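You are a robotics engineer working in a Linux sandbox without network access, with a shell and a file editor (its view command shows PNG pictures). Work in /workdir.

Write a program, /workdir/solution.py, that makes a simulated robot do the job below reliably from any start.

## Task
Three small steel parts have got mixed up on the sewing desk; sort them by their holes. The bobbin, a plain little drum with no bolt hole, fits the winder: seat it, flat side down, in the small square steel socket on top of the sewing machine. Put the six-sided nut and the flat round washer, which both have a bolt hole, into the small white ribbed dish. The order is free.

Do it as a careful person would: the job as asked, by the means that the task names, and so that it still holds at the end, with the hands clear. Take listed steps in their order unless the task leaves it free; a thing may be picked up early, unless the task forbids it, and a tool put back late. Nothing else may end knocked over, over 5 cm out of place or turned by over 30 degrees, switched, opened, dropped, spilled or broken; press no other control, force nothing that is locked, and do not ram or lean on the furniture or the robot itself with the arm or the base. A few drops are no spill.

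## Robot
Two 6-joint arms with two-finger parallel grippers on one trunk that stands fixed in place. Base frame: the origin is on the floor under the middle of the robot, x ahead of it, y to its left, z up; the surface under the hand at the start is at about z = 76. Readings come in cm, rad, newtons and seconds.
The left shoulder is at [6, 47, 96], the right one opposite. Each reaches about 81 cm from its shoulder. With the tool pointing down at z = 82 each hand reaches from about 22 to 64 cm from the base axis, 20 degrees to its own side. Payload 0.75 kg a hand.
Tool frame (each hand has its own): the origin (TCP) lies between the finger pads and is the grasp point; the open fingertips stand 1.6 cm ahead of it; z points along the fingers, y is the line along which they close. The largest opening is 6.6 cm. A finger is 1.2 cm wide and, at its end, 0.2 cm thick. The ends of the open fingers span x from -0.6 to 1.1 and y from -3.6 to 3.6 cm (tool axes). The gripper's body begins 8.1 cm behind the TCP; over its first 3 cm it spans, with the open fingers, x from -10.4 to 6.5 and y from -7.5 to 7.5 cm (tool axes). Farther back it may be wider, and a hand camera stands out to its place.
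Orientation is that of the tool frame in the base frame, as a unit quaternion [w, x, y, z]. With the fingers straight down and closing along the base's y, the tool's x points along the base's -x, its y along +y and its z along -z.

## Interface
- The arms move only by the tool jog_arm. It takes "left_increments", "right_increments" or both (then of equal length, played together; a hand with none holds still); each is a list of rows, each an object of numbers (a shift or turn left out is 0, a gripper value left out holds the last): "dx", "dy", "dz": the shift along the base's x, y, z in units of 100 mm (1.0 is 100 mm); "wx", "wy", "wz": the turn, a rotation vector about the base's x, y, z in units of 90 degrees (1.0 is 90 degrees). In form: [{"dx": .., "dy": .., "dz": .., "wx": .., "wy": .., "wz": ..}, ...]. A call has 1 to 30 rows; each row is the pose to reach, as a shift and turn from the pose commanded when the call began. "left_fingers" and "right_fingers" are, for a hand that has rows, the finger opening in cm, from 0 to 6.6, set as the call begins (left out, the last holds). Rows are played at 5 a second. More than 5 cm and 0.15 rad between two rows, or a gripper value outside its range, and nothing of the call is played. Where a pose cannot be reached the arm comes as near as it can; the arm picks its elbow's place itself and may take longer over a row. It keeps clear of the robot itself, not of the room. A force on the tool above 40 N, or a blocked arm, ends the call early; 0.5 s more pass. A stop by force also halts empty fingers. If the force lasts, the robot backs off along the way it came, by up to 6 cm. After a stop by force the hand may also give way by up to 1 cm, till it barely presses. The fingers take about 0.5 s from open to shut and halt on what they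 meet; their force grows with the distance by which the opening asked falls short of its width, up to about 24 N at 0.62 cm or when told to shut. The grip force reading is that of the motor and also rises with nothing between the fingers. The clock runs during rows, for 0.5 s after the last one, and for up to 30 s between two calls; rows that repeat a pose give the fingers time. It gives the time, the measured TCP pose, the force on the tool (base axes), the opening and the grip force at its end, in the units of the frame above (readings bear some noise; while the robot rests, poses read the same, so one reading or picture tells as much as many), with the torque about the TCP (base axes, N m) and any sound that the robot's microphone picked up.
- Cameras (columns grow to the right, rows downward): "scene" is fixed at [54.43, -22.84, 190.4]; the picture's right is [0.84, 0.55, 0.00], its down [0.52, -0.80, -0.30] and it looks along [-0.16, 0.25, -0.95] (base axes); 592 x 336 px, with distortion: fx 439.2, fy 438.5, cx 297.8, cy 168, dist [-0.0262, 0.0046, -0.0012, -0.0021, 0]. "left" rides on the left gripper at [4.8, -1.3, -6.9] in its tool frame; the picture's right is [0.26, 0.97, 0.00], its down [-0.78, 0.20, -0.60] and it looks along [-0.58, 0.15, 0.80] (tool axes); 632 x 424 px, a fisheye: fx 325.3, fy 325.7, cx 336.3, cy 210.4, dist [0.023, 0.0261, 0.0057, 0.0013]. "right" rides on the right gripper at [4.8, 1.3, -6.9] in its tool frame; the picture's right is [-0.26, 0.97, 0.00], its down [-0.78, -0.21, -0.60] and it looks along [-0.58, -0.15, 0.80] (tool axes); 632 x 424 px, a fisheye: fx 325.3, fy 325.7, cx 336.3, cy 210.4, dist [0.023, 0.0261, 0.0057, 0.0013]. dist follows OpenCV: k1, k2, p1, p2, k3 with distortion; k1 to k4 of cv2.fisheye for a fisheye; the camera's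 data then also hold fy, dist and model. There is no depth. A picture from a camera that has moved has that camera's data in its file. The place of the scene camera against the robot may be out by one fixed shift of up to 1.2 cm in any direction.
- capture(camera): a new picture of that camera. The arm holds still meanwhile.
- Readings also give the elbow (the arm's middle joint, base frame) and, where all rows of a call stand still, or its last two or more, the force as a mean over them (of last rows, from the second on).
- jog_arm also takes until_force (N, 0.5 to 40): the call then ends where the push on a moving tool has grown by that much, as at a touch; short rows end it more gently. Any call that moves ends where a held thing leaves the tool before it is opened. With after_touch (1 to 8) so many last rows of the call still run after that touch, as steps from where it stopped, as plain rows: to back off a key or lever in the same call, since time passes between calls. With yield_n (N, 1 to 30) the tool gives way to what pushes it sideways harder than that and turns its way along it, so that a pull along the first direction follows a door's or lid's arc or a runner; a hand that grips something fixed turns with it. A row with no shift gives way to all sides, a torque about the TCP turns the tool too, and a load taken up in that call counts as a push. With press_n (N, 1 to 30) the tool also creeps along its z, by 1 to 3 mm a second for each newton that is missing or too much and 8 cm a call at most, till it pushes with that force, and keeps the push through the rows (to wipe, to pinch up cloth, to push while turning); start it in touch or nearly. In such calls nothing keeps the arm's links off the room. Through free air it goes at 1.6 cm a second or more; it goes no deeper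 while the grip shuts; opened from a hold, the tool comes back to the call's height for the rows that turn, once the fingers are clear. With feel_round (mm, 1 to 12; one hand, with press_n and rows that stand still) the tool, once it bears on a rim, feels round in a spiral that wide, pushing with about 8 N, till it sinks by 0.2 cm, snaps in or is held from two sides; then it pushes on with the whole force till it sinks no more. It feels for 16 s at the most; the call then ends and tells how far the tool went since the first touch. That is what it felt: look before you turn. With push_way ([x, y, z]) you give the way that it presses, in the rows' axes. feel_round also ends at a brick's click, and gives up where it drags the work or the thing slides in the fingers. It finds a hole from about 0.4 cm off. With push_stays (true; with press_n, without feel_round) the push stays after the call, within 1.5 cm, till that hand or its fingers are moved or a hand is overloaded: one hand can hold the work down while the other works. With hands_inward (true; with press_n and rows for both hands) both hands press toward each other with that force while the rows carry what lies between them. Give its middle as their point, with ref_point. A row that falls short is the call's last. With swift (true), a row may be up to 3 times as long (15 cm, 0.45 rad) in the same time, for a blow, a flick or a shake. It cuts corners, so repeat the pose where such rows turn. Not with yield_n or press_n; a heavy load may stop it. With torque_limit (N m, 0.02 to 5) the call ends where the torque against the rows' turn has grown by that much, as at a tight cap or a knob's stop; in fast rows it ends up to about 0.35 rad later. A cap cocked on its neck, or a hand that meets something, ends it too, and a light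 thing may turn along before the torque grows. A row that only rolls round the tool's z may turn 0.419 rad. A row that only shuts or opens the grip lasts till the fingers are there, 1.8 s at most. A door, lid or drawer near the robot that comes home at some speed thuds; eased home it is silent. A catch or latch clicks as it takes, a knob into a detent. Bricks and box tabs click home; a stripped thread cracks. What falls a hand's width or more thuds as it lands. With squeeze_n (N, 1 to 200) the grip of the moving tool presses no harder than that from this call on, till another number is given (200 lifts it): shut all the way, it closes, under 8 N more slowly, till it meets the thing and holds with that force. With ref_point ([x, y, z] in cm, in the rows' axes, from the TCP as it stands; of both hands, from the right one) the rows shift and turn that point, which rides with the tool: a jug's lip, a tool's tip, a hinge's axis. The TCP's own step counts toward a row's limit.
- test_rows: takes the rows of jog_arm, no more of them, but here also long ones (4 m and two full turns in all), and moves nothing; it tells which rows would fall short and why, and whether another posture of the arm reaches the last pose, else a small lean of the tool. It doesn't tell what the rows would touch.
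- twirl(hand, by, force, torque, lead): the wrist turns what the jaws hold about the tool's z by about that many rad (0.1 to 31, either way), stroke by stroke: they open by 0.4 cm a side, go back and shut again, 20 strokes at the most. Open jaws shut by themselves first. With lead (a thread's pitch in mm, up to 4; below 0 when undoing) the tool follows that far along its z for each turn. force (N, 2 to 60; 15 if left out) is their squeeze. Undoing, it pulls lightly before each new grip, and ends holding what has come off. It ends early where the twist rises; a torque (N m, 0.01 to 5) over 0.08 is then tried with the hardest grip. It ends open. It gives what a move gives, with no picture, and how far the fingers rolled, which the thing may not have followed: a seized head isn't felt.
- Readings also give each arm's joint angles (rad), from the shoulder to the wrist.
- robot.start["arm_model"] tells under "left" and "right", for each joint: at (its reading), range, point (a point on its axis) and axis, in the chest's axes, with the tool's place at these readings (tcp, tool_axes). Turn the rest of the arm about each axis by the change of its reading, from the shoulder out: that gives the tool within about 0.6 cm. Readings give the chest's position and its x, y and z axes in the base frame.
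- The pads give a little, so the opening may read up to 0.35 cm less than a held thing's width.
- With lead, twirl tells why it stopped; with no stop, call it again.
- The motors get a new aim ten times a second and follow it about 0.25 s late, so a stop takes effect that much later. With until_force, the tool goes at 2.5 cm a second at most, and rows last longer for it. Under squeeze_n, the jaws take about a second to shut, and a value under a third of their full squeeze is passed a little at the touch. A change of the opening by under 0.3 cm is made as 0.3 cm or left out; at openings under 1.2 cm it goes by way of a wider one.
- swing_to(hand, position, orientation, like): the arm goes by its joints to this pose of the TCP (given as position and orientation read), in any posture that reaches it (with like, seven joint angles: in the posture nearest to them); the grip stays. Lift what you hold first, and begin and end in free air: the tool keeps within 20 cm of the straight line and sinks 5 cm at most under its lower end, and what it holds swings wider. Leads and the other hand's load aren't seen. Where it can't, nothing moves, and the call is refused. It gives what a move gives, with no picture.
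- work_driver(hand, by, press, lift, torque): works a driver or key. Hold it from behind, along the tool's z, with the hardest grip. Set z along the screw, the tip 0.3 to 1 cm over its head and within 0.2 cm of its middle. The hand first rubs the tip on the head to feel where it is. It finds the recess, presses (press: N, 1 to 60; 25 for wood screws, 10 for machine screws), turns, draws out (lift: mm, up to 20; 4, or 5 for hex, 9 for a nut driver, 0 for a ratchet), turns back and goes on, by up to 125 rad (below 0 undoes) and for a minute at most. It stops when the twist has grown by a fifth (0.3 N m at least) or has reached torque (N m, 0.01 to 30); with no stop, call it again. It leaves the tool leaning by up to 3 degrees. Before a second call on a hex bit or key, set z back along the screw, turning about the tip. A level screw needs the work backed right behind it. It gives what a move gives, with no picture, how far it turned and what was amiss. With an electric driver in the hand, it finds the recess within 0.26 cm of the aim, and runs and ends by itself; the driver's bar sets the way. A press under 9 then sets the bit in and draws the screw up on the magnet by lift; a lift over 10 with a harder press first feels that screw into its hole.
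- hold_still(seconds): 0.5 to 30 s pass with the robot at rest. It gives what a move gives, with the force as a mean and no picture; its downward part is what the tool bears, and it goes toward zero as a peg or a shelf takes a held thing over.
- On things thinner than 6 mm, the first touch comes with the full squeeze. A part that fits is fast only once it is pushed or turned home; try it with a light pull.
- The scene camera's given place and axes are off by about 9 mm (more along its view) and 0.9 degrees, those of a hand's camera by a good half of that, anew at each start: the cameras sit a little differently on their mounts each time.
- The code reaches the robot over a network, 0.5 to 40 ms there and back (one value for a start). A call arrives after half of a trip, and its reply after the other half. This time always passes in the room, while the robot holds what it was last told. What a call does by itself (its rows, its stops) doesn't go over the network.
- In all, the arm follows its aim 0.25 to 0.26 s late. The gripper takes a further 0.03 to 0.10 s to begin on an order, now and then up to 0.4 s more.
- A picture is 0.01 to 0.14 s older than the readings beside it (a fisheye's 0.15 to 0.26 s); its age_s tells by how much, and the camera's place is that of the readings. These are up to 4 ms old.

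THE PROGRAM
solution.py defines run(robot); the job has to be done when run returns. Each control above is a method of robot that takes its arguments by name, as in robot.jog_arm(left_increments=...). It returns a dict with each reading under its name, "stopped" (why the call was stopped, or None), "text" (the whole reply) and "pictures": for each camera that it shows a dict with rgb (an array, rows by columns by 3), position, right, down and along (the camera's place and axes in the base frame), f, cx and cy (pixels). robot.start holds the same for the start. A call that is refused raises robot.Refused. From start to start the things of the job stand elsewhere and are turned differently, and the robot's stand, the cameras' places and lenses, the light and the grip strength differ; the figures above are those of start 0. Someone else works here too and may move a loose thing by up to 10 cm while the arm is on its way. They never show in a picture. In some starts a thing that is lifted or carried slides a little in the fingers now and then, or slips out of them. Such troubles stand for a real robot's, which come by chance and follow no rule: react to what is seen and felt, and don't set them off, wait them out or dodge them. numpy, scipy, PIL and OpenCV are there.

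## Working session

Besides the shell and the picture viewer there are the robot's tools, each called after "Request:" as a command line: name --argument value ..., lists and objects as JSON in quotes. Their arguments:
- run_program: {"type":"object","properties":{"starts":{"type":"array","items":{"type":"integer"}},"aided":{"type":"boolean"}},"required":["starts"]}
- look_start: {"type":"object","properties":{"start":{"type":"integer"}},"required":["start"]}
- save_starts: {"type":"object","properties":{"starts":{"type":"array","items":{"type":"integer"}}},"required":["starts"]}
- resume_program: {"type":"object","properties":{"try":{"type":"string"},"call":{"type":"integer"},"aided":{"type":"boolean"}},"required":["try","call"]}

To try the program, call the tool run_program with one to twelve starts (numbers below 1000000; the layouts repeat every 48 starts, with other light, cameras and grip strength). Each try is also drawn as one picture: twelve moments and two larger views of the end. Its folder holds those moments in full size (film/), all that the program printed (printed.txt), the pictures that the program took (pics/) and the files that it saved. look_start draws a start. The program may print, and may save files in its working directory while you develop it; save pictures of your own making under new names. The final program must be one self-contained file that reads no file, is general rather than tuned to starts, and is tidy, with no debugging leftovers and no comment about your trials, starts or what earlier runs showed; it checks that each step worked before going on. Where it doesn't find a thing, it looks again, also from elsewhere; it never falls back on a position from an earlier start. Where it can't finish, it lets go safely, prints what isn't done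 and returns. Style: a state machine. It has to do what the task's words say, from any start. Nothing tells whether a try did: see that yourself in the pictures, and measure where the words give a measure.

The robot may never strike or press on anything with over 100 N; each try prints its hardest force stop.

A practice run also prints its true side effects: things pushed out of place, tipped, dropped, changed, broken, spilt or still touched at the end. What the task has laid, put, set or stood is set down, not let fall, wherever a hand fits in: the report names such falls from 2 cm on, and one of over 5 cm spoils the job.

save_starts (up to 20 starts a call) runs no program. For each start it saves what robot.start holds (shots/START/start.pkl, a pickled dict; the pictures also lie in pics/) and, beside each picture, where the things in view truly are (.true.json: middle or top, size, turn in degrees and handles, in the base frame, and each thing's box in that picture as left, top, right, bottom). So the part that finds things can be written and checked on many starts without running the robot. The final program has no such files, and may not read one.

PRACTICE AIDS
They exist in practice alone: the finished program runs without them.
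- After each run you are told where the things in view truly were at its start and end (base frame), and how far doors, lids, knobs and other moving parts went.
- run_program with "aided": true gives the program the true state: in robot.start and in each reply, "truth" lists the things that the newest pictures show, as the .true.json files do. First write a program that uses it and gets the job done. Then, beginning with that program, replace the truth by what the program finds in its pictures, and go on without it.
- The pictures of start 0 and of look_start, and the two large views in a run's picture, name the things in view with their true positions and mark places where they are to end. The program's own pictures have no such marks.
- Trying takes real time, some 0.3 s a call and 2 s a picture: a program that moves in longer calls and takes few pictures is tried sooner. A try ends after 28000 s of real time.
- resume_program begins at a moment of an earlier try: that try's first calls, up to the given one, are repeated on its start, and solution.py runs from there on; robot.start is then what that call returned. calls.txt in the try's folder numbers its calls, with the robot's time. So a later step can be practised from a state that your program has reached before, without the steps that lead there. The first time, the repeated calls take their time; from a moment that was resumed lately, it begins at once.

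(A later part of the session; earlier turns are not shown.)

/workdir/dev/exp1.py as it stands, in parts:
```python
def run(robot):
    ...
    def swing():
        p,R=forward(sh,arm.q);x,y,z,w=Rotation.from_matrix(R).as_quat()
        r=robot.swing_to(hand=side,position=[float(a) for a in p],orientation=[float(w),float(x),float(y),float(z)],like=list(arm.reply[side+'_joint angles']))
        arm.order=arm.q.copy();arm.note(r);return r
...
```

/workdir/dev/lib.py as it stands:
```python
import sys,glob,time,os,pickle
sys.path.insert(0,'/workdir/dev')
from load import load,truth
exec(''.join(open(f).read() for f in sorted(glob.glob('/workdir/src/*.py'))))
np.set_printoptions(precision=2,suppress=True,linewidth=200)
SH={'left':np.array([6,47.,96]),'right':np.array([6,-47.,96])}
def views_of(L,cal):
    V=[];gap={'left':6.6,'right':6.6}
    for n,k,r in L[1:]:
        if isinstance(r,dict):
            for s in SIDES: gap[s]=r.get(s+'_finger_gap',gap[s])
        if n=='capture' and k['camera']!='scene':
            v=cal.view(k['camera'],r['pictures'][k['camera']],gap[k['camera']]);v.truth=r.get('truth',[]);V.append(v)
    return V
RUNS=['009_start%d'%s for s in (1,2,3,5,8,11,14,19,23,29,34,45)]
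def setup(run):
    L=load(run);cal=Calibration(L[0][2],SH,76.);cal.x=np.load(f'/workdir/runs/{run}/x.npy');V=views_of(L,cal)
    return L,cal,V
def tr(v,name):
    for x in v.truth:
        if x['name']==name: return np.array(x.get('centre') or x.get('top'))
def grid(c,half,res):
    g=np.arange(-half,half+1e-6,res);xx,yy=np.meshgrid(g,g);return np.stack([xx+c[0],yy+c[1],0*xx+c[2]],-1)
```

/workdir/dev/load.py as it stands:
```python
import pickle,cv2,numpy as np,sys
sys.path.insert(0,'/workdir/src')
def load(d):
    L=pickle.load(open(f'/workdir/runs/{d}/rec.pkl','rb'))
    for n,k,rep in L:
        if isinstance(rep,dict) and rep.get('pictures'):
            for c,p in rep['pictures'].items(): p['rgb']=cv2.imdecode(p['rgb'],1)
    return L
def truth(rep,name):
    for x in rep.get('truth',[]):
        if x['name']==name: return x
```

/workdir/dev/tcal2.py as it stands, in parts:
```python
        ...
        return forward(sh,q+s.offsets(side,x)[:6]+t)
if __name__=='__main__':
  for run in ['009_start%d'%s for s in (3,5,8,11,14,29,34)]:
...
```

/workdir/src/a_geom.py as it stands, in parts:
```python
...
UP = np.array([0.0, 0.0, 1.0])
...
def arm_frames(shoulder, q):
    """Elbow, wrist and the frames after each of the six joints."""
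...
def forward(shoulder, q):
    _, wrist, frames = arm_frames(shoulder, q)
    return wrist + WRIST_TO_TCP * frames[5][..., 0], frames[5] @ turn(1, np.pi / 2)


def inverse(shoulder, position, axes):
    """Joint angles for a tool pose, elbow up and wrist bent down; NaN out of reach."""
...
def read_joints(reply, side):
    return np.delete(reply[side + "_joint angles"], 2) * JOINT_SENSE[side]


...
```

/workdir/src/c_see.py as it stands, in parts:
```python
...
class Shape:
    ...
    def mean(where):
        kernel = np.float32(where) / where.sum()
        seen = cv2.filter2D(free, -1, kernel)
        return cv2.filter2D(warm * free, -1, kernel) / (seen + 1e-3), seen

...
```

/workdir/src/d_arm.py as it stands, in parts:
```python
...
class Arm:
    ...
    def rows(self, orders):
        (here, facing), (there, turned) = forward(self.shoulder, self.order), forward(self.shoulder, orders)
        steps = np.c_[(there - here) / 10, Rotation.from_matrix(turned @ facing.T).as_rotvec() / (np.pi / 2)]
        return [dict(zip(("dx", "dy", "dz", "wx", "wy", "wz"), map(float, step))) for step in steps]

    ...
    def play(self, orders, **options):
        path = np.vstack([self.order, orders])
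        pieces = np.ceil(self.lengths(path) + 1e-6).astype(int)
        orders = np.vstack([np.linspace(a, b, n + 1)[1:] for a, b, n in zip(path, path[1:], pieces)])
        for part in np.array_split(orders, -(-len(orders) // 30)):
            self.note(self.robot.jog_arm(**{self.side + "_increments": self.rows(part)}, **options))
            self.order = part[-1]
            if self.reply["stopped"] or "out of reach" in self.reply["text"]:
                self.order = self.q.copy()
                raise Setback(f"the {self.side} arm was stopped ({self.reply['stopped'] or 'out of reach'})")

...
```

Request:
run_program --starts '[11,3]' --aided true

```text
start 11: the program ran to its end; ended at 311 s after 130 calls; force stops 0; side effects: none; picture: runs/010_start11/film.png
truly, at the start (base frame, cm): bobbin middle [36.7, 11.2, 76.6], turned -166.0 degrees; bobbin winder seat top [52.2, 8.0, 102.0], turned -90.0 degrees; hex nut middle [27.6, -1.6, 76.4], turned 87.0 degrees; ramekin middle [38.2, -11.1, 78.3], turned 58.0 degrees; flat washer middle [40.3, -20.9, 76.1], turned -164.0 degrees; sewing machine run button middle [48.9, 33.0, 93.0], slid to -0.0 (shut 0.0, open 0.3); thread spool middle [38.0, 50.0, 78.2], turned -90.0 degrees; sewing machine winder lever middle [55.9, 4.5, 102.7], slid to 0.0 (shut 0.0, open 1.2); sewing machine handwheel middle [54.0, 0.8, 96.0], turned to 0.0 degrees (shut 0.0, open 360.0); sewing machine stitch dial middle [47.0, 7.5, 92.0], turned to 0.0 degrees (shut 0.0, open 180.0)
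truly, at the end (base frame, cm): bobbin middle [36.7, 11.2, 76.6], turned -166.0 degrees; bobbin winder seat top [52.2, 8.0, 102.0], turned -90.0 degrees; hex nut middle [27.6, -1.6, 76.4], turned 87.0 degrees; ramekin middle [38.2, -11.1, 78.3], turned 58.0 degrees; flat washer middle [40.3, -20.9, 76.1], turned -164.0 degrees; flat battery middle [38.0, -30.0, 76.7], turned -82.0 degrees; flat battery middle [38.0, -34.0, 76.7], turned -90.0 degrees; sewing machine power switch middle [45.3, 6.0, 79.2], slid to -0.0 (shut 0.0, open 1.2); rubber stamp middle [62.0, -18.0, 79.4], turned -90.0 degrees; sewing machine handwheel middle [54.0, 0.8, 96.0], turned to 0.0 degrees (shut 0.0, open 360.0); battery charger middle [52.0, -45.0, 77.7], turned -90.0 degrees; sewing machine stitch dial middle [47.0, 7.5, 92.0], turned to 0.0 degrees (shut 0.0, open 180.0); thread spool middle [38.0, 50.0, 78.2], turned -90.0 degrees; sewing machine winder lever middle [55.9, 4.5, 102.7], slid to 0.0 (shut 0.0, open 1.2); ink pad middle [70.0, -28.0, 76.6], turned -90.0 degrees
truly, parts that move: sewing machine run button slides from 0 (shut) to 3 (open) mm: -0 at the start, -0 to -0 on the way, -0 at the end; sewing machine winder lever slides from 0 (shut) to 12 (open) mm: 0 at the start, 0 to 0 on the way, 0 at the end; sewing machine handwheel turns from 0 (shut) to 360 (open) degrees: 0 at the start, 0 to 0 on the way, 0 at the end; sewing machine stitch dial turns from 0 (shut) to 180 (open) degrees: 0 at the start, 0 to 0 on the way, 0 at the end; sewing machine power switch slides from 0 (shut) to 12 (open) mm: -0 at the start, -0 to -0 on the way, -0 at the end
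down [38.85 21.99 78.79 -0.   79.22 -0.15] lag [-0.14 -0.31  0.21  0.   -0.68 -0.17]
0.14/-0.02 | 0.20/+0.08 0.21/-0.11 0.09/-0.08 0.10/+0.20 | 0.07/+0.10 |
0.12/-0.23 | 0.14/+0.34 0.09/-0.11 0.13/+0.15 0.11/+0.15 | 0.04/+0.07 |
0.17/-0.09 | 0.19/-0.07 0.02/-0.12 0.16/+0.02 0.12/-0.21 | 0.14/+0.13 |
0.14/+0.09 | 0.18/-0.11 0.27/-0.22 0.04/-0.09 0.05/+0.02 | 0.13/+0.37 |
0.24/-0.13 | 0.42/-0.17 0.41/+0.29 0.12/+0.16 0.18/-0.02 | 0.07/-0.11 |
[-0.04 -2.37 -0.79 -0.07 -0.18 -0.01  0.16 -0.29 -0.11 -0.04  0.36  0.24]
lean [28.62 21.65 43.9  -0.26 89.45  0.57] lag [ 0.11 -2.21 -1.   -0.05  0.2   0.41]
0.19/+0.03 | 0.06/+0.04 0.08/+0.04 0.16/+0.04 0.12/+0.08 | 0.11/-0.10 |
0.40/-0.30 | 0.32/+0.33 0.08/+0.00 0.19/-0.20 0.14/+0.06 | 0.09/-0.01 |
0.07/-0.06 | 0.12/+0.12 0.11/+0.01 0.13/-0.01 0.09/-0.06 | 0.14/-0.02 |
0.03/-0.04 | 0.05/+0.11 0.05/+0.11 0.08/-0.03 0.07/-0.17 | 0.21/-0.01 |
0.22/-0.30 | 0.15/+0.60 0.04/-0.17 0.20/-0.68 0.10/-0.15 | 0.24/-0.01 |
[ 0.14 -2.51 -0.41 -0.01 -0.59  0.25  0.11 -0.4   0.13 -0.15 -0.44  0.17]
flip [ 24.02  20.56  46.61  11.88  87.34 156.16] lag [-0.13 -0.23 -0.72  0.22  0.1   0.32]
0.08/+0.02 | 0.15/-0.03 0.07/+0.01 0.07/+0.03 0.08/-0.03 | 0.12/+0.03 |
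0.07/-0.09 | 0.18/+0.05 0.13/-0.24 0.16/+0.15 0.20/+0.06 | 0.15/+0.08 |
0.12/+0.27 | 0.14/-0.41 0.07/+0.01 0.06/+0.00 0.02/+0.00 | 0.02/+0.29 |
0.09/-0.37 | 0.08/+0.28 0.06/+0.11 0.19/-0.07 0.05/-0.28 | 0.08/-0.03 |
0.13/-0.33 | 0.14/+0.50 0.05/-0.12 0.06/-0.17 0.05/-0.09 | 0.02/-0.06 |
[-0.28 -2.33  0.25  0.18 -0.31 -0.37  0.12 -0.01 -0.06  0.54 -0.81  0.1 ]
near [ 45.     3.35 109.45   0.    67.2   -0.  ] lag [ 0.14 -0.09  0.03 -0.1  -0.2   0.16]
0.05/+0.02 | 0.19/+0.06 0.04/-0.02 0.08/-0.12 0.40/-0.03 | 0.14/-0.04 |
0.09/-0.12 | 0.19/+0.20 0.08/-0.04 0.03/-0.02 0.10/+0.12 | 0.11/+0.05 |
0.21/-0.05 | 0.32/-0.04 0.14/+0.16 0.15/-0.12 0.17/+0.18 | 0.15/+0.01 |
0.15/-0.08 | 0.05/+0.11 0.14/-0.02 0.15/-0.02 0.17/-0.09 | 0.10/+0.15 |
0.15/-0.05 | 0.21/+0.09 0.10/-0.02 0.33/-0.01 0.10/-0.02 | 0.03/+0.08 |
[-0.01 -1.99 -0.43 -0.22 -0.52  0.03  0.34 -0.3   0.45 -0.09 -0.44  0.63]

start 3: the program ran to its end; ended at 309 s after 130 calls; force stops 0; side effects: none; picture: runs/010_start3/film.png
truly, at the start (base frame, cm): bobbin middle [25.4, 2.2, 76.6], turned 143.0 degrees; bobbin winder seat top [47.2, 13.0, 102.0], turned -90.0 degrees; hex nut middle [32.4, -13.8, 76.4], turned 33.0 degrees; ramekin middle [44.7, -5.9, 78.3], turned -103.0 degrees; flat washer middle [33.7, -9.6, 76.1], turned 42.0 degrees; sewing machine run button middle [43.8, 38.0, 93.0], slid to -0.0 (shut 0.0, open 0.3); thread spool middle [33.0, 55.0, 78.2], turned -90.0 degrees; sewing machine middle [49.0, 25.0, 91.5], turned -90.0 degrees; battery charger middle [47.0, -40.0, 77.7], turned -90.0 degrees; flat battery middle [33.0, -29.0, 76.7], turned -90.0 degrees; sewing machine stitch dial middle [42.0, 12.5, 92.0], turned to 0.0 degrees (shut 0.0, open 180.0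); blunt pencil middle [35.5, -66.5, 76.4], turned -86.0 degrees; sewing machine winder lever middle [50.9, 9.5, 102.7], slid to 0.0 (shut 0.0, open 1.2); flat battery middle [33.0, -25.0, 76.7], turned -82.0 degrees
truly, at the end (base frame, cm): bobbin middle [25.4, 2.2, 76.6], turned 143.0 degrees; bobbin winder seat top [47.2, 13.0, 102.0], turned -90.0 degrees; hex nut middle [32.4, -13.8, 76.4], turned 33.0 degrees; ramekin middle [44.7, -5.9, 78.3], turned -103.0 degrees; flat washer middle [33.7, -9.6, 76.1], turned 42.0 degrees; flat battery middle [33.0, -25.0, 76.7], turned -82.0 degrees; flat battery middle [33.0, -29.0, 76.7], turned -90.0 degrees; battery charger middle [47.0, -40.0, 77.7], turned -90.0 degrees; sewing machine run button middle [43.8, 38.0, 93.0], slid to -0.0 (shut 0.0, open 0.3); rubber stamp middle [57.0, -13.0, 79.4], turned -90.0 degrees; sewing machine handwheel middle [49.0, 5.8, 96.0], turned to 0.0 degrees (shut 0.0, open 360.0); ink pad middle [65.0, -23.0, 76.6], turned -90.0 degrees; sewing machine power switch middle [40.2, 11.0, 79.2], slid to -0.0 (shut 0.0, open 1.2); sewing machine stitch dial middle [42.0, 12.5, 92.0], turned to 0.0 degrees (shut 0.0, open 180.0); thread spool middle [33.0, 55.0, 78.2], turned -90.0 degrees; sewing machine winder lever middle [50.9, 9.5, 102.7], slid to 0.0 (shut 0.0, open 1.2)
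truly, parts that move: sewing machine run button slides from 0 (shut) to 3 (open) mm: -0 at the start, -0 to -0 on the way, -0 at the end; sewing machine stitch dial turns from 0 (shut) to 180 (open) degrees: 0 at the start, 0 to 0 on the way, 0 at the end; sewing machine winder lever slides from 0 (shut) to 12 (open) mm: 0 at the start, 0 to 0 on the way, 0 at the end; sewing machine handwheel turns from 0 (shut) to 360 (open) degrees: 0 at the start, 0 to 0 on the way, 0 at the end; sewing machine power switch slides from 0 (shut) to 12 (open) mm: -0 at the start, -0 to -0 on the way, -0 at the end
down [38.85 21.99 78.79 -0.   79.22 -0.15] lag [ 0.26 -0.31 -0.82  0.01 -0.28  0.  ]
0.19/-0.13 | 0.10/-0.06 0.22/+0.16 0.21/+0.00 0.27/-0.10 | 0.29/+0.31 |
0.09/-0.05 | 0.02/-0.16 0.08/-0.11 0.08/+0.16 0.02/+0.02 | 0.04/+0.20 |
0.33/-0.12 | 0.41/-0.04 0.37/+0.34 0.16/+0.37 0.10/-0.21 | 0.02/-0.13 |
0.21/+0.03 | 0.20/+0.07 0.19/-0.18 0.13/-0.03 0.02/-0.03 | 0.08/+0.20 |
0.14/-0.32 | 0.12/+0.24 0.04/-0.02 0.17/-0.09 0.17/+0.15 | 0.23/-0.22 |
[-0.14 -2.58 -0.86 -0.3  -0.1  -0.01  0.4  -0.28  0.1   0.19 -0.64  0.23]
lean [28.62 21.65 43.9  -0.26 89.45  0.57] lag [ 0.01 -2.12 -0.97 -0.05  0.12  0.23]
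0.43/-0.33 | 0.09/-0.03 0.04/-0.12 0.40/+0.72 0.11/-0.02 | 0.05/-0.07 |
0.25/-0.50 | 0.04/+0.56 0.16/-0.01 0.24/-0.02 0.10/-0.60 | 0.06/-0.04 |
0.14/-0.17 | 0.04/+0.28 0.13/+0.04 0.19/-0.00 0.14/-0.24 | 0.14/-0.01 |
0.01/-0.17 | 0.03/+0.10 0.06/+0.07 0.04/-0.05 0.05/+0.13 | 0.06/-0.01 |
0.11/-0.38 | 0.18/+0.50 0.15/-0.12 0.22/-0.18 0.25/+0.29 | 0.21/-0.08 |
[-0.   -2.34 -0.69  0.02 -0.45  0.01 -0.04 -0.4   0.14 -0.   -0.22 -0.04]
flip [ 24.02  20.56  46.61  11.88  87.34 156.16] lag [-0.16 -0.52 -0.26  0.31 -0.2   0.11]
0.03/-0.19 | 0.05/-0.01 0.11/+0.19 0.18/-0.04 0.12/-0.14 | 0.17/+0.04 |
0.15/-0.19 | 0.20/+0.38 0.16/+0.39 0.29/+0.07 0.02/-0.35 | 0.15/+0.04 |
0.09/-0.38 | 0.11/+0.48 0.09/+0.12 0.03/-0.13 0.09/+0.36 | 0.14/-0.04 |
0.11/+0.01 | 0.07/+0.05 0.08/+0.02 0.07/-0.09 0.11/+0.01 | 0.11/+0.12 |
0.19/-0.14 | 0.18/+0.26 0.01/-0.03 0.13/+0.05 0.33/-0.44 | 0.07/-0.30 |
[ 0.09 -2.66 -0.12 -0.06 -0.34  0.07 -0.04 -0.54  0.53 -0.02 -0.21  0.  ]
near [ 45.     3.35 109.45   0.    67.2   -0.  ] lag [ 0.18  0.19 -0.01 -0.18 -0.28  0.19]
0.10/-0.15 | 0.24/+0.08 0.10/-0.13 0.18/-0.30 0.09/-0.09 | 0.28/+0.28 |
0.20/+0.05 | 0.36/-0.13 0.33/+0.10 0.14/-0.02 0.07/-0.01 | 0.14/+0.10 |
0.02/-0.08 | 0.07/+0.11 0.08/-0.12 0.07/-0.09 0.14/-0.04 | 0.15/+0.13 |
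0.14/-0.04 | 0.19/+0.00 0.30/+0.07 0.05/+0.04 0.09/+0.00 | 0.15/+0.03 |
0.18/-0.01 | 0.28/+0.18 0.22/+0.04 0.16/+0.21 0.13/-0.12 | 0.18/+0.08 |
[ 0.06 -2.04 -0.66 -0.01 -0.17  0.12  0.14 -0.14  0.15 -0.19 -0.31  0.08]
```

```bash
cd /workdir && grep -v "^left\|^chest" runs/010_start11/swing.txt | cut -c1-300; cat runs/010_start11/test.txt | cut -c1-1200; cat > /tmp/t.py <<'EOF'
import sys; sys.path.insert(0,'/workdir/dev')
from lib import *
import matplotlib; matplotlib.use('Agg'); import matplotlib.pyplot as plt
def series(run,side='right'):
    L=load(run);sh=SH[side];order=read_joints(L[0][2],side);out=[]
    for n,k,r in L[1:]:
        if n=='swing_to': q=read_joints(r,side);out.append((order[None],q));continue
        if n!='jog_arm' or side+'_increments' not in k: continue
        p,R=forward(sh,order);rows=np.array([[x[a] for a in('dx','dy','dz','wx','wy','wz')] for x in k[side+'_increments']])
        O=inverse(sh,p+rows[:,:3]*10,Rotation.from_rotvec(rows[:,3:]*np.pi/2).as_matrix()@R);order=O[-1];out.append((O,read_joints(r,side)))
    return out
if __name__=='__main__':
    S=series(sys.argv[1]);fig,ax=plt.subplots(4,1,figsize=(18,13))
    q=np.degrees([s[1] for s in S]);o=np.degrees([s[0][-1] for s in S]);d=np.diff(q,axis=0,prepend=q[:1]);do=np.diff(o,axis=0,prepend=o[:1])
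    for a,j in zip(ax,(0,1,2,4)):
        a.plot(o[:,j]-q[:,j],c='.8')
        for i in range(len(q)):
            big=abs(d[i,j])>.8;a.plot(i,o[i,j]-q[i,j],'^' if d[i,j]>.04 else 'v' if d[i,j]<-.04 else 'o',c='r' if d[i,j]>.04 else 'b' if d[i,j]<-.04 else 'k',ms=10 if big else 5)
        a.grid();a.set_ylabel('j%d'%j)
    plt.tight_layout();plt.savefig('/workdir/pics/m0.png',dpi=90)
EOF
cp /tmp/t.py dev/series.py; python3 dev/series.py 010_start3
```

```text
time: 0.8
right_position: [29.93, -19.08, 120.54]
right_orientation: [-0.004, 0.0, 1.0, -0.004]
right_force: [0.1, -0.4, 4.0]
right_ft_torque: [0.02, 0.02, -0.01]
right_finger_gap: 6.6
right_gripper_force: 0.1
right_joint angles: [0.862, 0.201, 0.0, 0.796, 0.0, 2.157, 0.862]
right_elbow: [13.69, -37.99, 124.19]
{'stopped': None, 'text': 'every row is in reach', 'every row is in reach': '', 'truth': [{'name': 'bobbin', 'centre': [36.7, 11.2, 76.6], 'size': [2.1, 2.0, 1.2], 'yaw': -166.0, 'tilt': 0, 'foot_top_z': [76.0, 77.2]}, {'name': 'bobbin winder seat', 'top': [52.2, 8.0, 102.0], 'size': [2.6, 2.6], 'yaw': -90.0}, {'name': 'hex nut', 'centre': [27.6, -1.6, 76.4], 'size': [2.0, 1.7, 0.8], 'yaw': 87.0, 'tilt': 0, 'foot_top_z': [76.0, 76.8]}, {'name': 'ramekin', 'centre': [38.2, -11.1, 78.3], 'size': [9.0, 8.8, 4.6], 'yaw': 58.0, 'tilt': 0, 'foot_top_z': [76.0, 80.6]}, {'name': 'flat washer', 'centre': [40.3, -20.9, 76.1], 'size': [3.0, 3.0, 0.2], 'yaw': -164.0, 'tilt': 0, 'foot_top_z': [76.0, 76.2]}, {'name': 'sewing machine run button', 'centre': [48.9, 33.0, 93.0], 'handles': [[48.6, 33.0, 93.0]], 'moves': 'slides', 'axis': [1.0, 0.0, 0.0], 'now': -0.0, 'shut_open': [0.0, 0.3]}, {'name': 'thread spool', 'centre': [38.0, 50.0, 78.2], 'size': [3.2, 3.0, 4.5], 'yaw': -90.0, 'tilt': 0, 'foot_top_z': [76.0, 80.5]}, {'name':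 'sewing machine winder lever', 'centre': [55.9, 4.5, 102.7], 'handles': [[55.9, 4.5, 102.9]], 'moves': 'slides', 'axis': [1.0, 0.0, 0.0], 'now': 0.0, 'shut_open': [0.0, 
{'stopped': None, 'text': 'every row is in reach', 'every row is in reach': '', 'truth': [{'name': 'bobbin', 'centre': [36.7, 11.2, 76.6], 'size': [2.1, 2.0, 1.2], 'yaw': -166.0, 'tilt': 0, 'foot_top_z': [76.0, 77.2]}, {'name': 'bobbin winder seat', 'top': [52.2, 8.0, 102.0], 'size': [2.6, 2.6], 'yaw': -90.0}, {'name': 'hex nut', 'centre': [27.6, -1.6, 76.4], 'size': [2.0, 1.7, 0.8], 'yaw': 87.0, 'tilt': 0, 'foot_top_z': [76.0, 76.8]}, {'name': 'ramekin', 'centre': [38.2, -11.1, 78.3], 'size': [9.0, 8.8, 4.6], 'yaw': 58.0, 'tilt': 0, 'foot_top_z': [76.0, 80.6]}, {'name': 'flat washer', 'centre': [40.3, -20.9, 76.1], 'size': [3.0, 3.0, 0.2], 'yaw': -164.0, 'tilt': 0, 'foot_top_z': [76.0, 76.2]}, {'name': 'sewing machine run button', 'centre': [48.9, 33.0, 93.0], 'handles': [[48.6, 33.0, 93.0]], 'moves': 'slides', 'axis': [1.0, 0.0, 0.0], 'now': -0.0, 'shut_open': [0.0, 0.3]}, {'name': 'thread spool', 'centre': [38.0, 50.0, 78.2], 'size': [3.2, 3.0, 4.5], 'yaw': -90.0, 'tilt': 0, 'foot_top_z': [76.0, 80.5]}, {'name': 'sewing machine winder lever', 'centre': [55.9, 4.5, 102.7], 'handles': [[55.9, 4.5, 102.9]], 'moves': 'slides', 'axis': [1.0, 0.0, 0.0], 'now': 0.0, 'shut_open': [0.0, Traceback (most recent call last):
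  File "/workdir/dev/series.py", line 3, in <module>
    import matplotlib; matplotlib.use('Agg'); import matplotlib.pyplot as plt
    ^^^^^^^^^^^^^^^^^
ModuleNotFoundError: No module named 'matplotlib'
```

View /workdir/pics/m0.png

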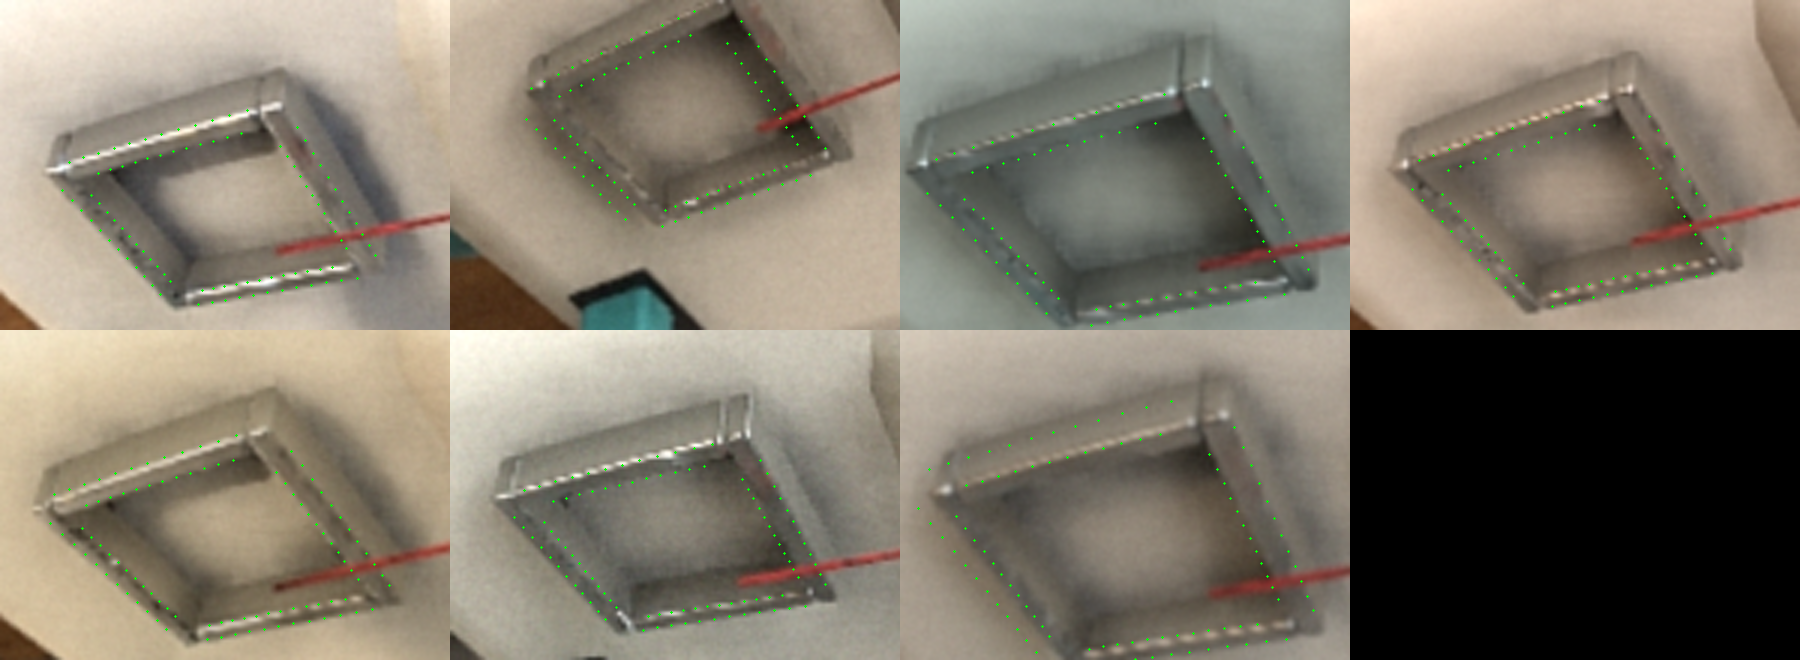

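```bash
cd /workdir && python3 - <<'EOF'
s=open('dev/series.py').read()
s=s.replace("import matplotlib; matplotlib.use('Agg'); import matplotlib.pyplot as plt\n","")
s=s[:s.index("if __name__")]+'''if __name__=='__main__':
    S=series(sys.argv[1]);q=np.degrees([s[1] for s in S]);o=np.degrees([s[0][-1] for s in S]);d=np.diff(q,axis=0,prepend=q[:1]);do=np.diff(o,axis=0,prepend=o[:1])
    for i in range(int(sys.argv[2]),int(sys.argv[3])): print(i,len(S[i][0]),' | '.join('%+.2f %+.2f (%+.2f)'%(do[i,j],d[i,j],o[i,j]-q[i,j]) for j in (0,1,2,4)))
'''
open('dev/series.py','w').write(s)
EOF
python3 dev/series.py 010_start3 2 28
```

```text
2 9 +0.06 +0.40 (-0.07) | +0.06 +0.17 (-0.42) | +3.92 +2.81 (+0.29) | -3.49 -3.38 (-0.39)
3 10 -0.73 -0.57 (-0.23) | +1.20 +1.15 (-0.36) | +2.78 +2.98 (+0.09) | -4.29 -4.30 (-0.38)
4 7 -0.09 -0.34 (+0.02) | +0.06 +0.06 (-0.37) | -1.40 -0.52 (-0.80) | +0.81 +0.00 (+0.43)
5 7 +0.16 +0.00 (+0.18) | -2.14 -0.06 (-2.45) | +1.20 +0.40 (-0.00) | -0.80 -0.23 (-0.14)
6 7 +0.25 +0.11 (+0.31) | +2.14 -0.11 (-0.19) | -0.09 +0.40 (-0.49) | +0.81 +0.29 (+0.38)
7 8 +0.14 +0.29 (+0.16) | +1.15 +1.20 (-0.25) | +0.95 +0.23 (+0.23) | -2.99 -2.18 (-0.43)
8 11 +0.18 +0.34 (-0.00) | -4.55 -2.52 (-2.28) | -4.61 -3.21 (-1.18) | +6.83 +5.79 (+0.61)
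9 9 +0.52 +0.46 (+0.06) | +3.44 +1.49 (-0.33) | +3.94 +2.81 (-0.05) | -4.34 -3.78 (+0.05)
10 7 -0.00 +0.00 (+0.06) | -2.21 -0.06 (-2.48) | -0.93 +0.00 (-0.97) | +0.48 +0.29 (+0.25)
11 7 +0.00 +0.00 (+0.06) | -0.20 -0.34 (-2.34) | +0.10 +0.00 (-0.87) | -0.32 -0.11 (+0.04)
12 7 -0.00 +0.00 (+0.06) | +2.15 +0.11 (-0.31) | +0.93 +0.11 (-0.06) | -0.20 -0.29 (+0.13)
13 8 +0.00 +0.00 (+0.06) | +1.01 +1.03 (-0.32) | +1.42 +0.97 (+0.39) | -2.34 -1.78 (-0.44)
14 11 -0.66 -0.57 (-0.03) | -4.08 -1.72 (-2.68) | -5.53 -4.58 (-0.56) | +6.11 +5.67 (-0.01)
15 9 +0.17 +0.11 (+0.03) | +3.48 +0.97 (-0.17) | +3.64 +3.27 (-0.19) | -3.26 -3.38 (+0.11)
16 8 +0.00 +0.00 (+0.03) | +0.49 +0.52 (-0.20) | -2.15 -1.60 (-0.73) | -0.06 +0.00 (+0.05)
17 8 -0.08 +0.00 (-0.06) | -2.51 -0.11 (-2.59) | +1.26 +0.11 (+0.41) | +0.09 +0.52 (-0.37)
18 7 -0.00 -0.11 (+0.06) | +2.48 +0.23 (-0.34) | +0.60 +0.80 (+0.21) | -0.49 -0.52 (-0.34)
19 8 +0.06 +0.11 (+0.00) | +0.83 +1.09 (-0.59) | +1.24 +1.09 (+0.37) | -2.38 -2.23 (-0.49)
20 11 -0.22 -0.34 (+0.12) | -5.03 -2.98 (-2.65) | -4.45 -3.50 (-0.59) | +6.53 +6.02 (+0.03)
21 9 +0.02 +0.00 (+0.15) | +4.33 +1.89 (-0.20) | +2.35 +1.83 (-0.07) | -3.78 -3.78 (+0.03)
22 7 +0.15 +0.23 (+0.06) | +0.44 +0.52 (-0.28) | -1.10 -0.34 (-0.82) | +0.80 +0.57 (+0.25)
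23 7 -0.02 +0.00 (+0.04) | -0.07 +0.00 (-0.35) | -0.23 -0.29 (-0.77) | -0.17 -0.06 (+0.13)
24 7 -0.08 +0.00 (-0.04) | -1.93 +0.00 (-2.27) | +0.05 +0.00 (-0.72) | -0.22 +0.00 (-0.09)
25 8 -0.08 -0.11 (-0.01) | +2.81 +0.69 (-0.15) | +2.15 +1.43 (-0.00) | -2.53 -2.35 (-0.27)
26 11 +0.14 +0.23 (-0.10) | -5.27 -3.09 (-2.33) | -3.21 -1.95 (-1.27) | +5.96 +5.04 (+0.65)
27 9 -0.81 -0.74 (-0.16) | +3.43 +1.26 (-0.16) | +2.96 +1.83 (-0.15) | -3.68 -2.81 (-0.22)
```

```bash
cd /workdir/dev && cat > /tmp/t.py <<'EOF'
import sys; sys.path.insert(0,'/workdir/dev')
from series import *
run='010_start3';S=series(run);L=load(run);R=[r for n,k,r in L if n in('jog_arm','swing_to')]
sh=SH['right'];T=[];E=[];Q=[]
for (O,q),r in zip(S,R):
    el,wr,fr=arm_frames(sh,q);p=forward(sh,q)[0];F=np.array(r.get('right_mean force',r['right_force']));M=np.array(r['right_ft_torque'])
    ax=[UP,fr[1][:,1],fr[2][:,1],fr[3][:,0],fr[4][:,1],fr[5][:,0]];o=[sh,sh,el,wr,wr,wr]
    T.append([a@(np.cross((p-c)/100,F)+M) for a,c in zip(ax,o)]);E.append(np.degrees(O[-1]-q));Q.append(np.degrees(q))
T,E,Q=np.array(T),np.array(E),np.array(Q);d=np.diff(Q,axis=0,prepend=Q[:1])
for j in range(6):
    a=np.polyfit(T[2:32,j],E[2:32,j],1);res=E[:,j]-np.polyval(a,T[:,j])
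    up=d[:,j]>.15;dn=d[:,j]<-.15
    print(j,a,'res',res[2:32].std().round(2),'tau up %.2f+-%.2f dn %.2f+-%.2f'%(T[up,j].mean(),T[up,j].std(),T[dn,j].mean(),T[dn,j].std()))
for i in range(2,28): print(i,' | '.join('%+.2f (%+.2f) t%+.2f'%(d[i,j],E[i,j],T[i,j]) for j in (0,1,2,4)))
EOF
python3 /tmp/t.py
```

```text
0 [-0.24  0.05] res 0.11 tau up -0.37+-0.44 dn 0.16+-0.42
1 [-0.29 -1.15] res 0.74 tau up -0.25+-2.31 dn 0.10+-2.16
2 [-0.12 -0.33] res 0.28 tau up -4.33+-2.05 dn 4.09+-2.57
3 [-0.04  0.  ] res 0.15 tau up -0.04+-0.17 dn -0.00+-0.15
4 [ 0.08 -0.02] res 0.28 tau up 1.27+-3.01 dn -2.20+-2.38
5 [-2.45 -0.  ] res 0.15 tau up -0.02+-0.04 dn -0.00+-0.03
2 +0.40 (-0.07) t-0.23 | +0.17 (-0.42) t-2.81 | +2.81 (+0.29) t-2.66 | -3.38 (-0.39) t-0.45
3 -0.57 (-0.23) t+0.44 | +1.15 (-0.36) t-2.85 | +2.98 (+0.09) t-2.52 | -4.30 (-0.38) t-0.34
4 -0.34 (+0.02) t+0.36 | +0.06 (-0.37) t+1.59 | -0.52 (-0.80) t+4.93 | +0.00 (+0.43) t+2.72
5 +0.00 (+0.18) t+0.01 | -0.06 (-2.45) t-0.37 | +0.40 (-0.00) t-5.63 | -0.23 (-0.14) t-3.81
6 +0.11 (+0.31) t+0.12 | -0.11 (-0.19) t-2.35 | +0.40 (-0.49) t-2.69 | +0.29 (+0.38) t-0.70
7 +0.29 (+0.16) t-0.27 | +1.20 (-0.25) t-2.79 | +0.23 (+0.23) t-2.57 | -2.18 (-0.43) t-0.42
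8 +0.34 (-0.00) t-0.04 | -2.52 (-2.28) t+3.84 | -3.21 (-1.18) t+2.55 | +5.79 (+0.61) t-0.13
9 +0.46 (+0.06) t-0.42 | +1.49 (-0.33) t-2.68 | +2.81 (-0.05) t-2.61 | -3.78 (+0.05) t-0.49
10 +0.00 (+0.06) t-0.08 | -0.06 (-2.48) t+3.55 | +0.00 (-0.97) t+1.97 | +0.29 (+0.25) t-0.32
11 +0.00 (+0.06) t-0.24 | -0.34 (-2.34) t+3.72 | +0.00 (-0.87) t+2.50 | -0.11 (+0.04) t+0.25
12 +0.00 (+0.06) t-0.04 | +0.11 (-0.31) t-1.85 | +0.11 (-0.06) t-0.97 | -0.29 (+0.13) t+0.17
13 +0.00 (+0.06) t-0.08 | +1.03 (-0.32) t-2.62 | +0.97 (+0.39) t-2.48 | -1.78 (-0.44) t-0.40
14 -0.57 (-0.03) t+0.38 | -1.72 (-2.68) t+3.88 | -4.58 (-0.56) t+2.70 | +5.67 (-0.01) t-0.01
15 +0.11 (+0.03) t-0.17 | +0.97 (-0.17) t-2.78 | +3.27 (-0.19) t-2.68 | -3.38 (+0.11) t-0.48
16 +0.00 (+0.03) t+0.15 | +0.52 (-0.20) t+1.76 | -1.60 (-0.73) t+5.83 | +0.00 (+0.05) t+3.33
17 +0.00 (-0.06) t+0.20 | -0.11 (-2.59) t-0.30 | +0.11 (+0.41) t-5.23 | +0.52 (-0.37) t-3.80
18 -0.11 (+0.06) t+0.21 | +0.23 (-0.34) t-2.02 | +0.80 (+0.21) t-1.26 | -0.52 (-0.34) t+0.20
19 +0.11 (+0.00) t-0.27 | +1.09 (-0.59) t-2.66 | +1.09 (+0.37) t-2.64 | -2.23 (-0.49) t-0.54
20 -0.34 (+0.12) t+0.25 | -2.98 (-2.65) t+3.77 | -3.50 (-0.59) t+2.55 | +6.02 (+0.03) t-0.09
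21 +0.00 (+0.15) t-0.21 | +1.89 (-0.20) t-2.59 | +1.83 (-0.07) t-2.40 | -3.78 (+0.03) t-0.36
22 +0.23 (+0.06) t-0.09 | +0.52 (-0.28) t+1.63 | -0.34 (-0.82) t+5.86 | +0.57 (+0.25) t+3.46
23 +0.00 (+0.04) t-0.16 | +0.00 (-0.35) t+1.75 | -0.29 (-0.77) t+5.84 | -0.06 (+0.13) t+3.39
24 +0.00 (-0.04) t+0.30 | +0.00 (-2.27) t+2.73 | +0.00 (-0.72) t+1.56 | +0.00 (-0.09) t+0.05
25 -0.11 (-0.01) t+0.34 | +0.69 (-0.15) t-2.81 | +1.43 (-0.00) t-2.51 | -2.35 (-0.27) t-0.36
26 +0.23 (-0.10) t-0.02 | -3.09 (-2.33) t+3.92 | -1.95 (-1.27) t+2.57 | +5.04 (+0.65) t-0.16
27 -0.74 (-0.16) t+0.46 | +1.26 (-0.16) t-2.21 | +1.83 (-0.15) t-1.68 | -2.81 (-0.22) t+0.00
```

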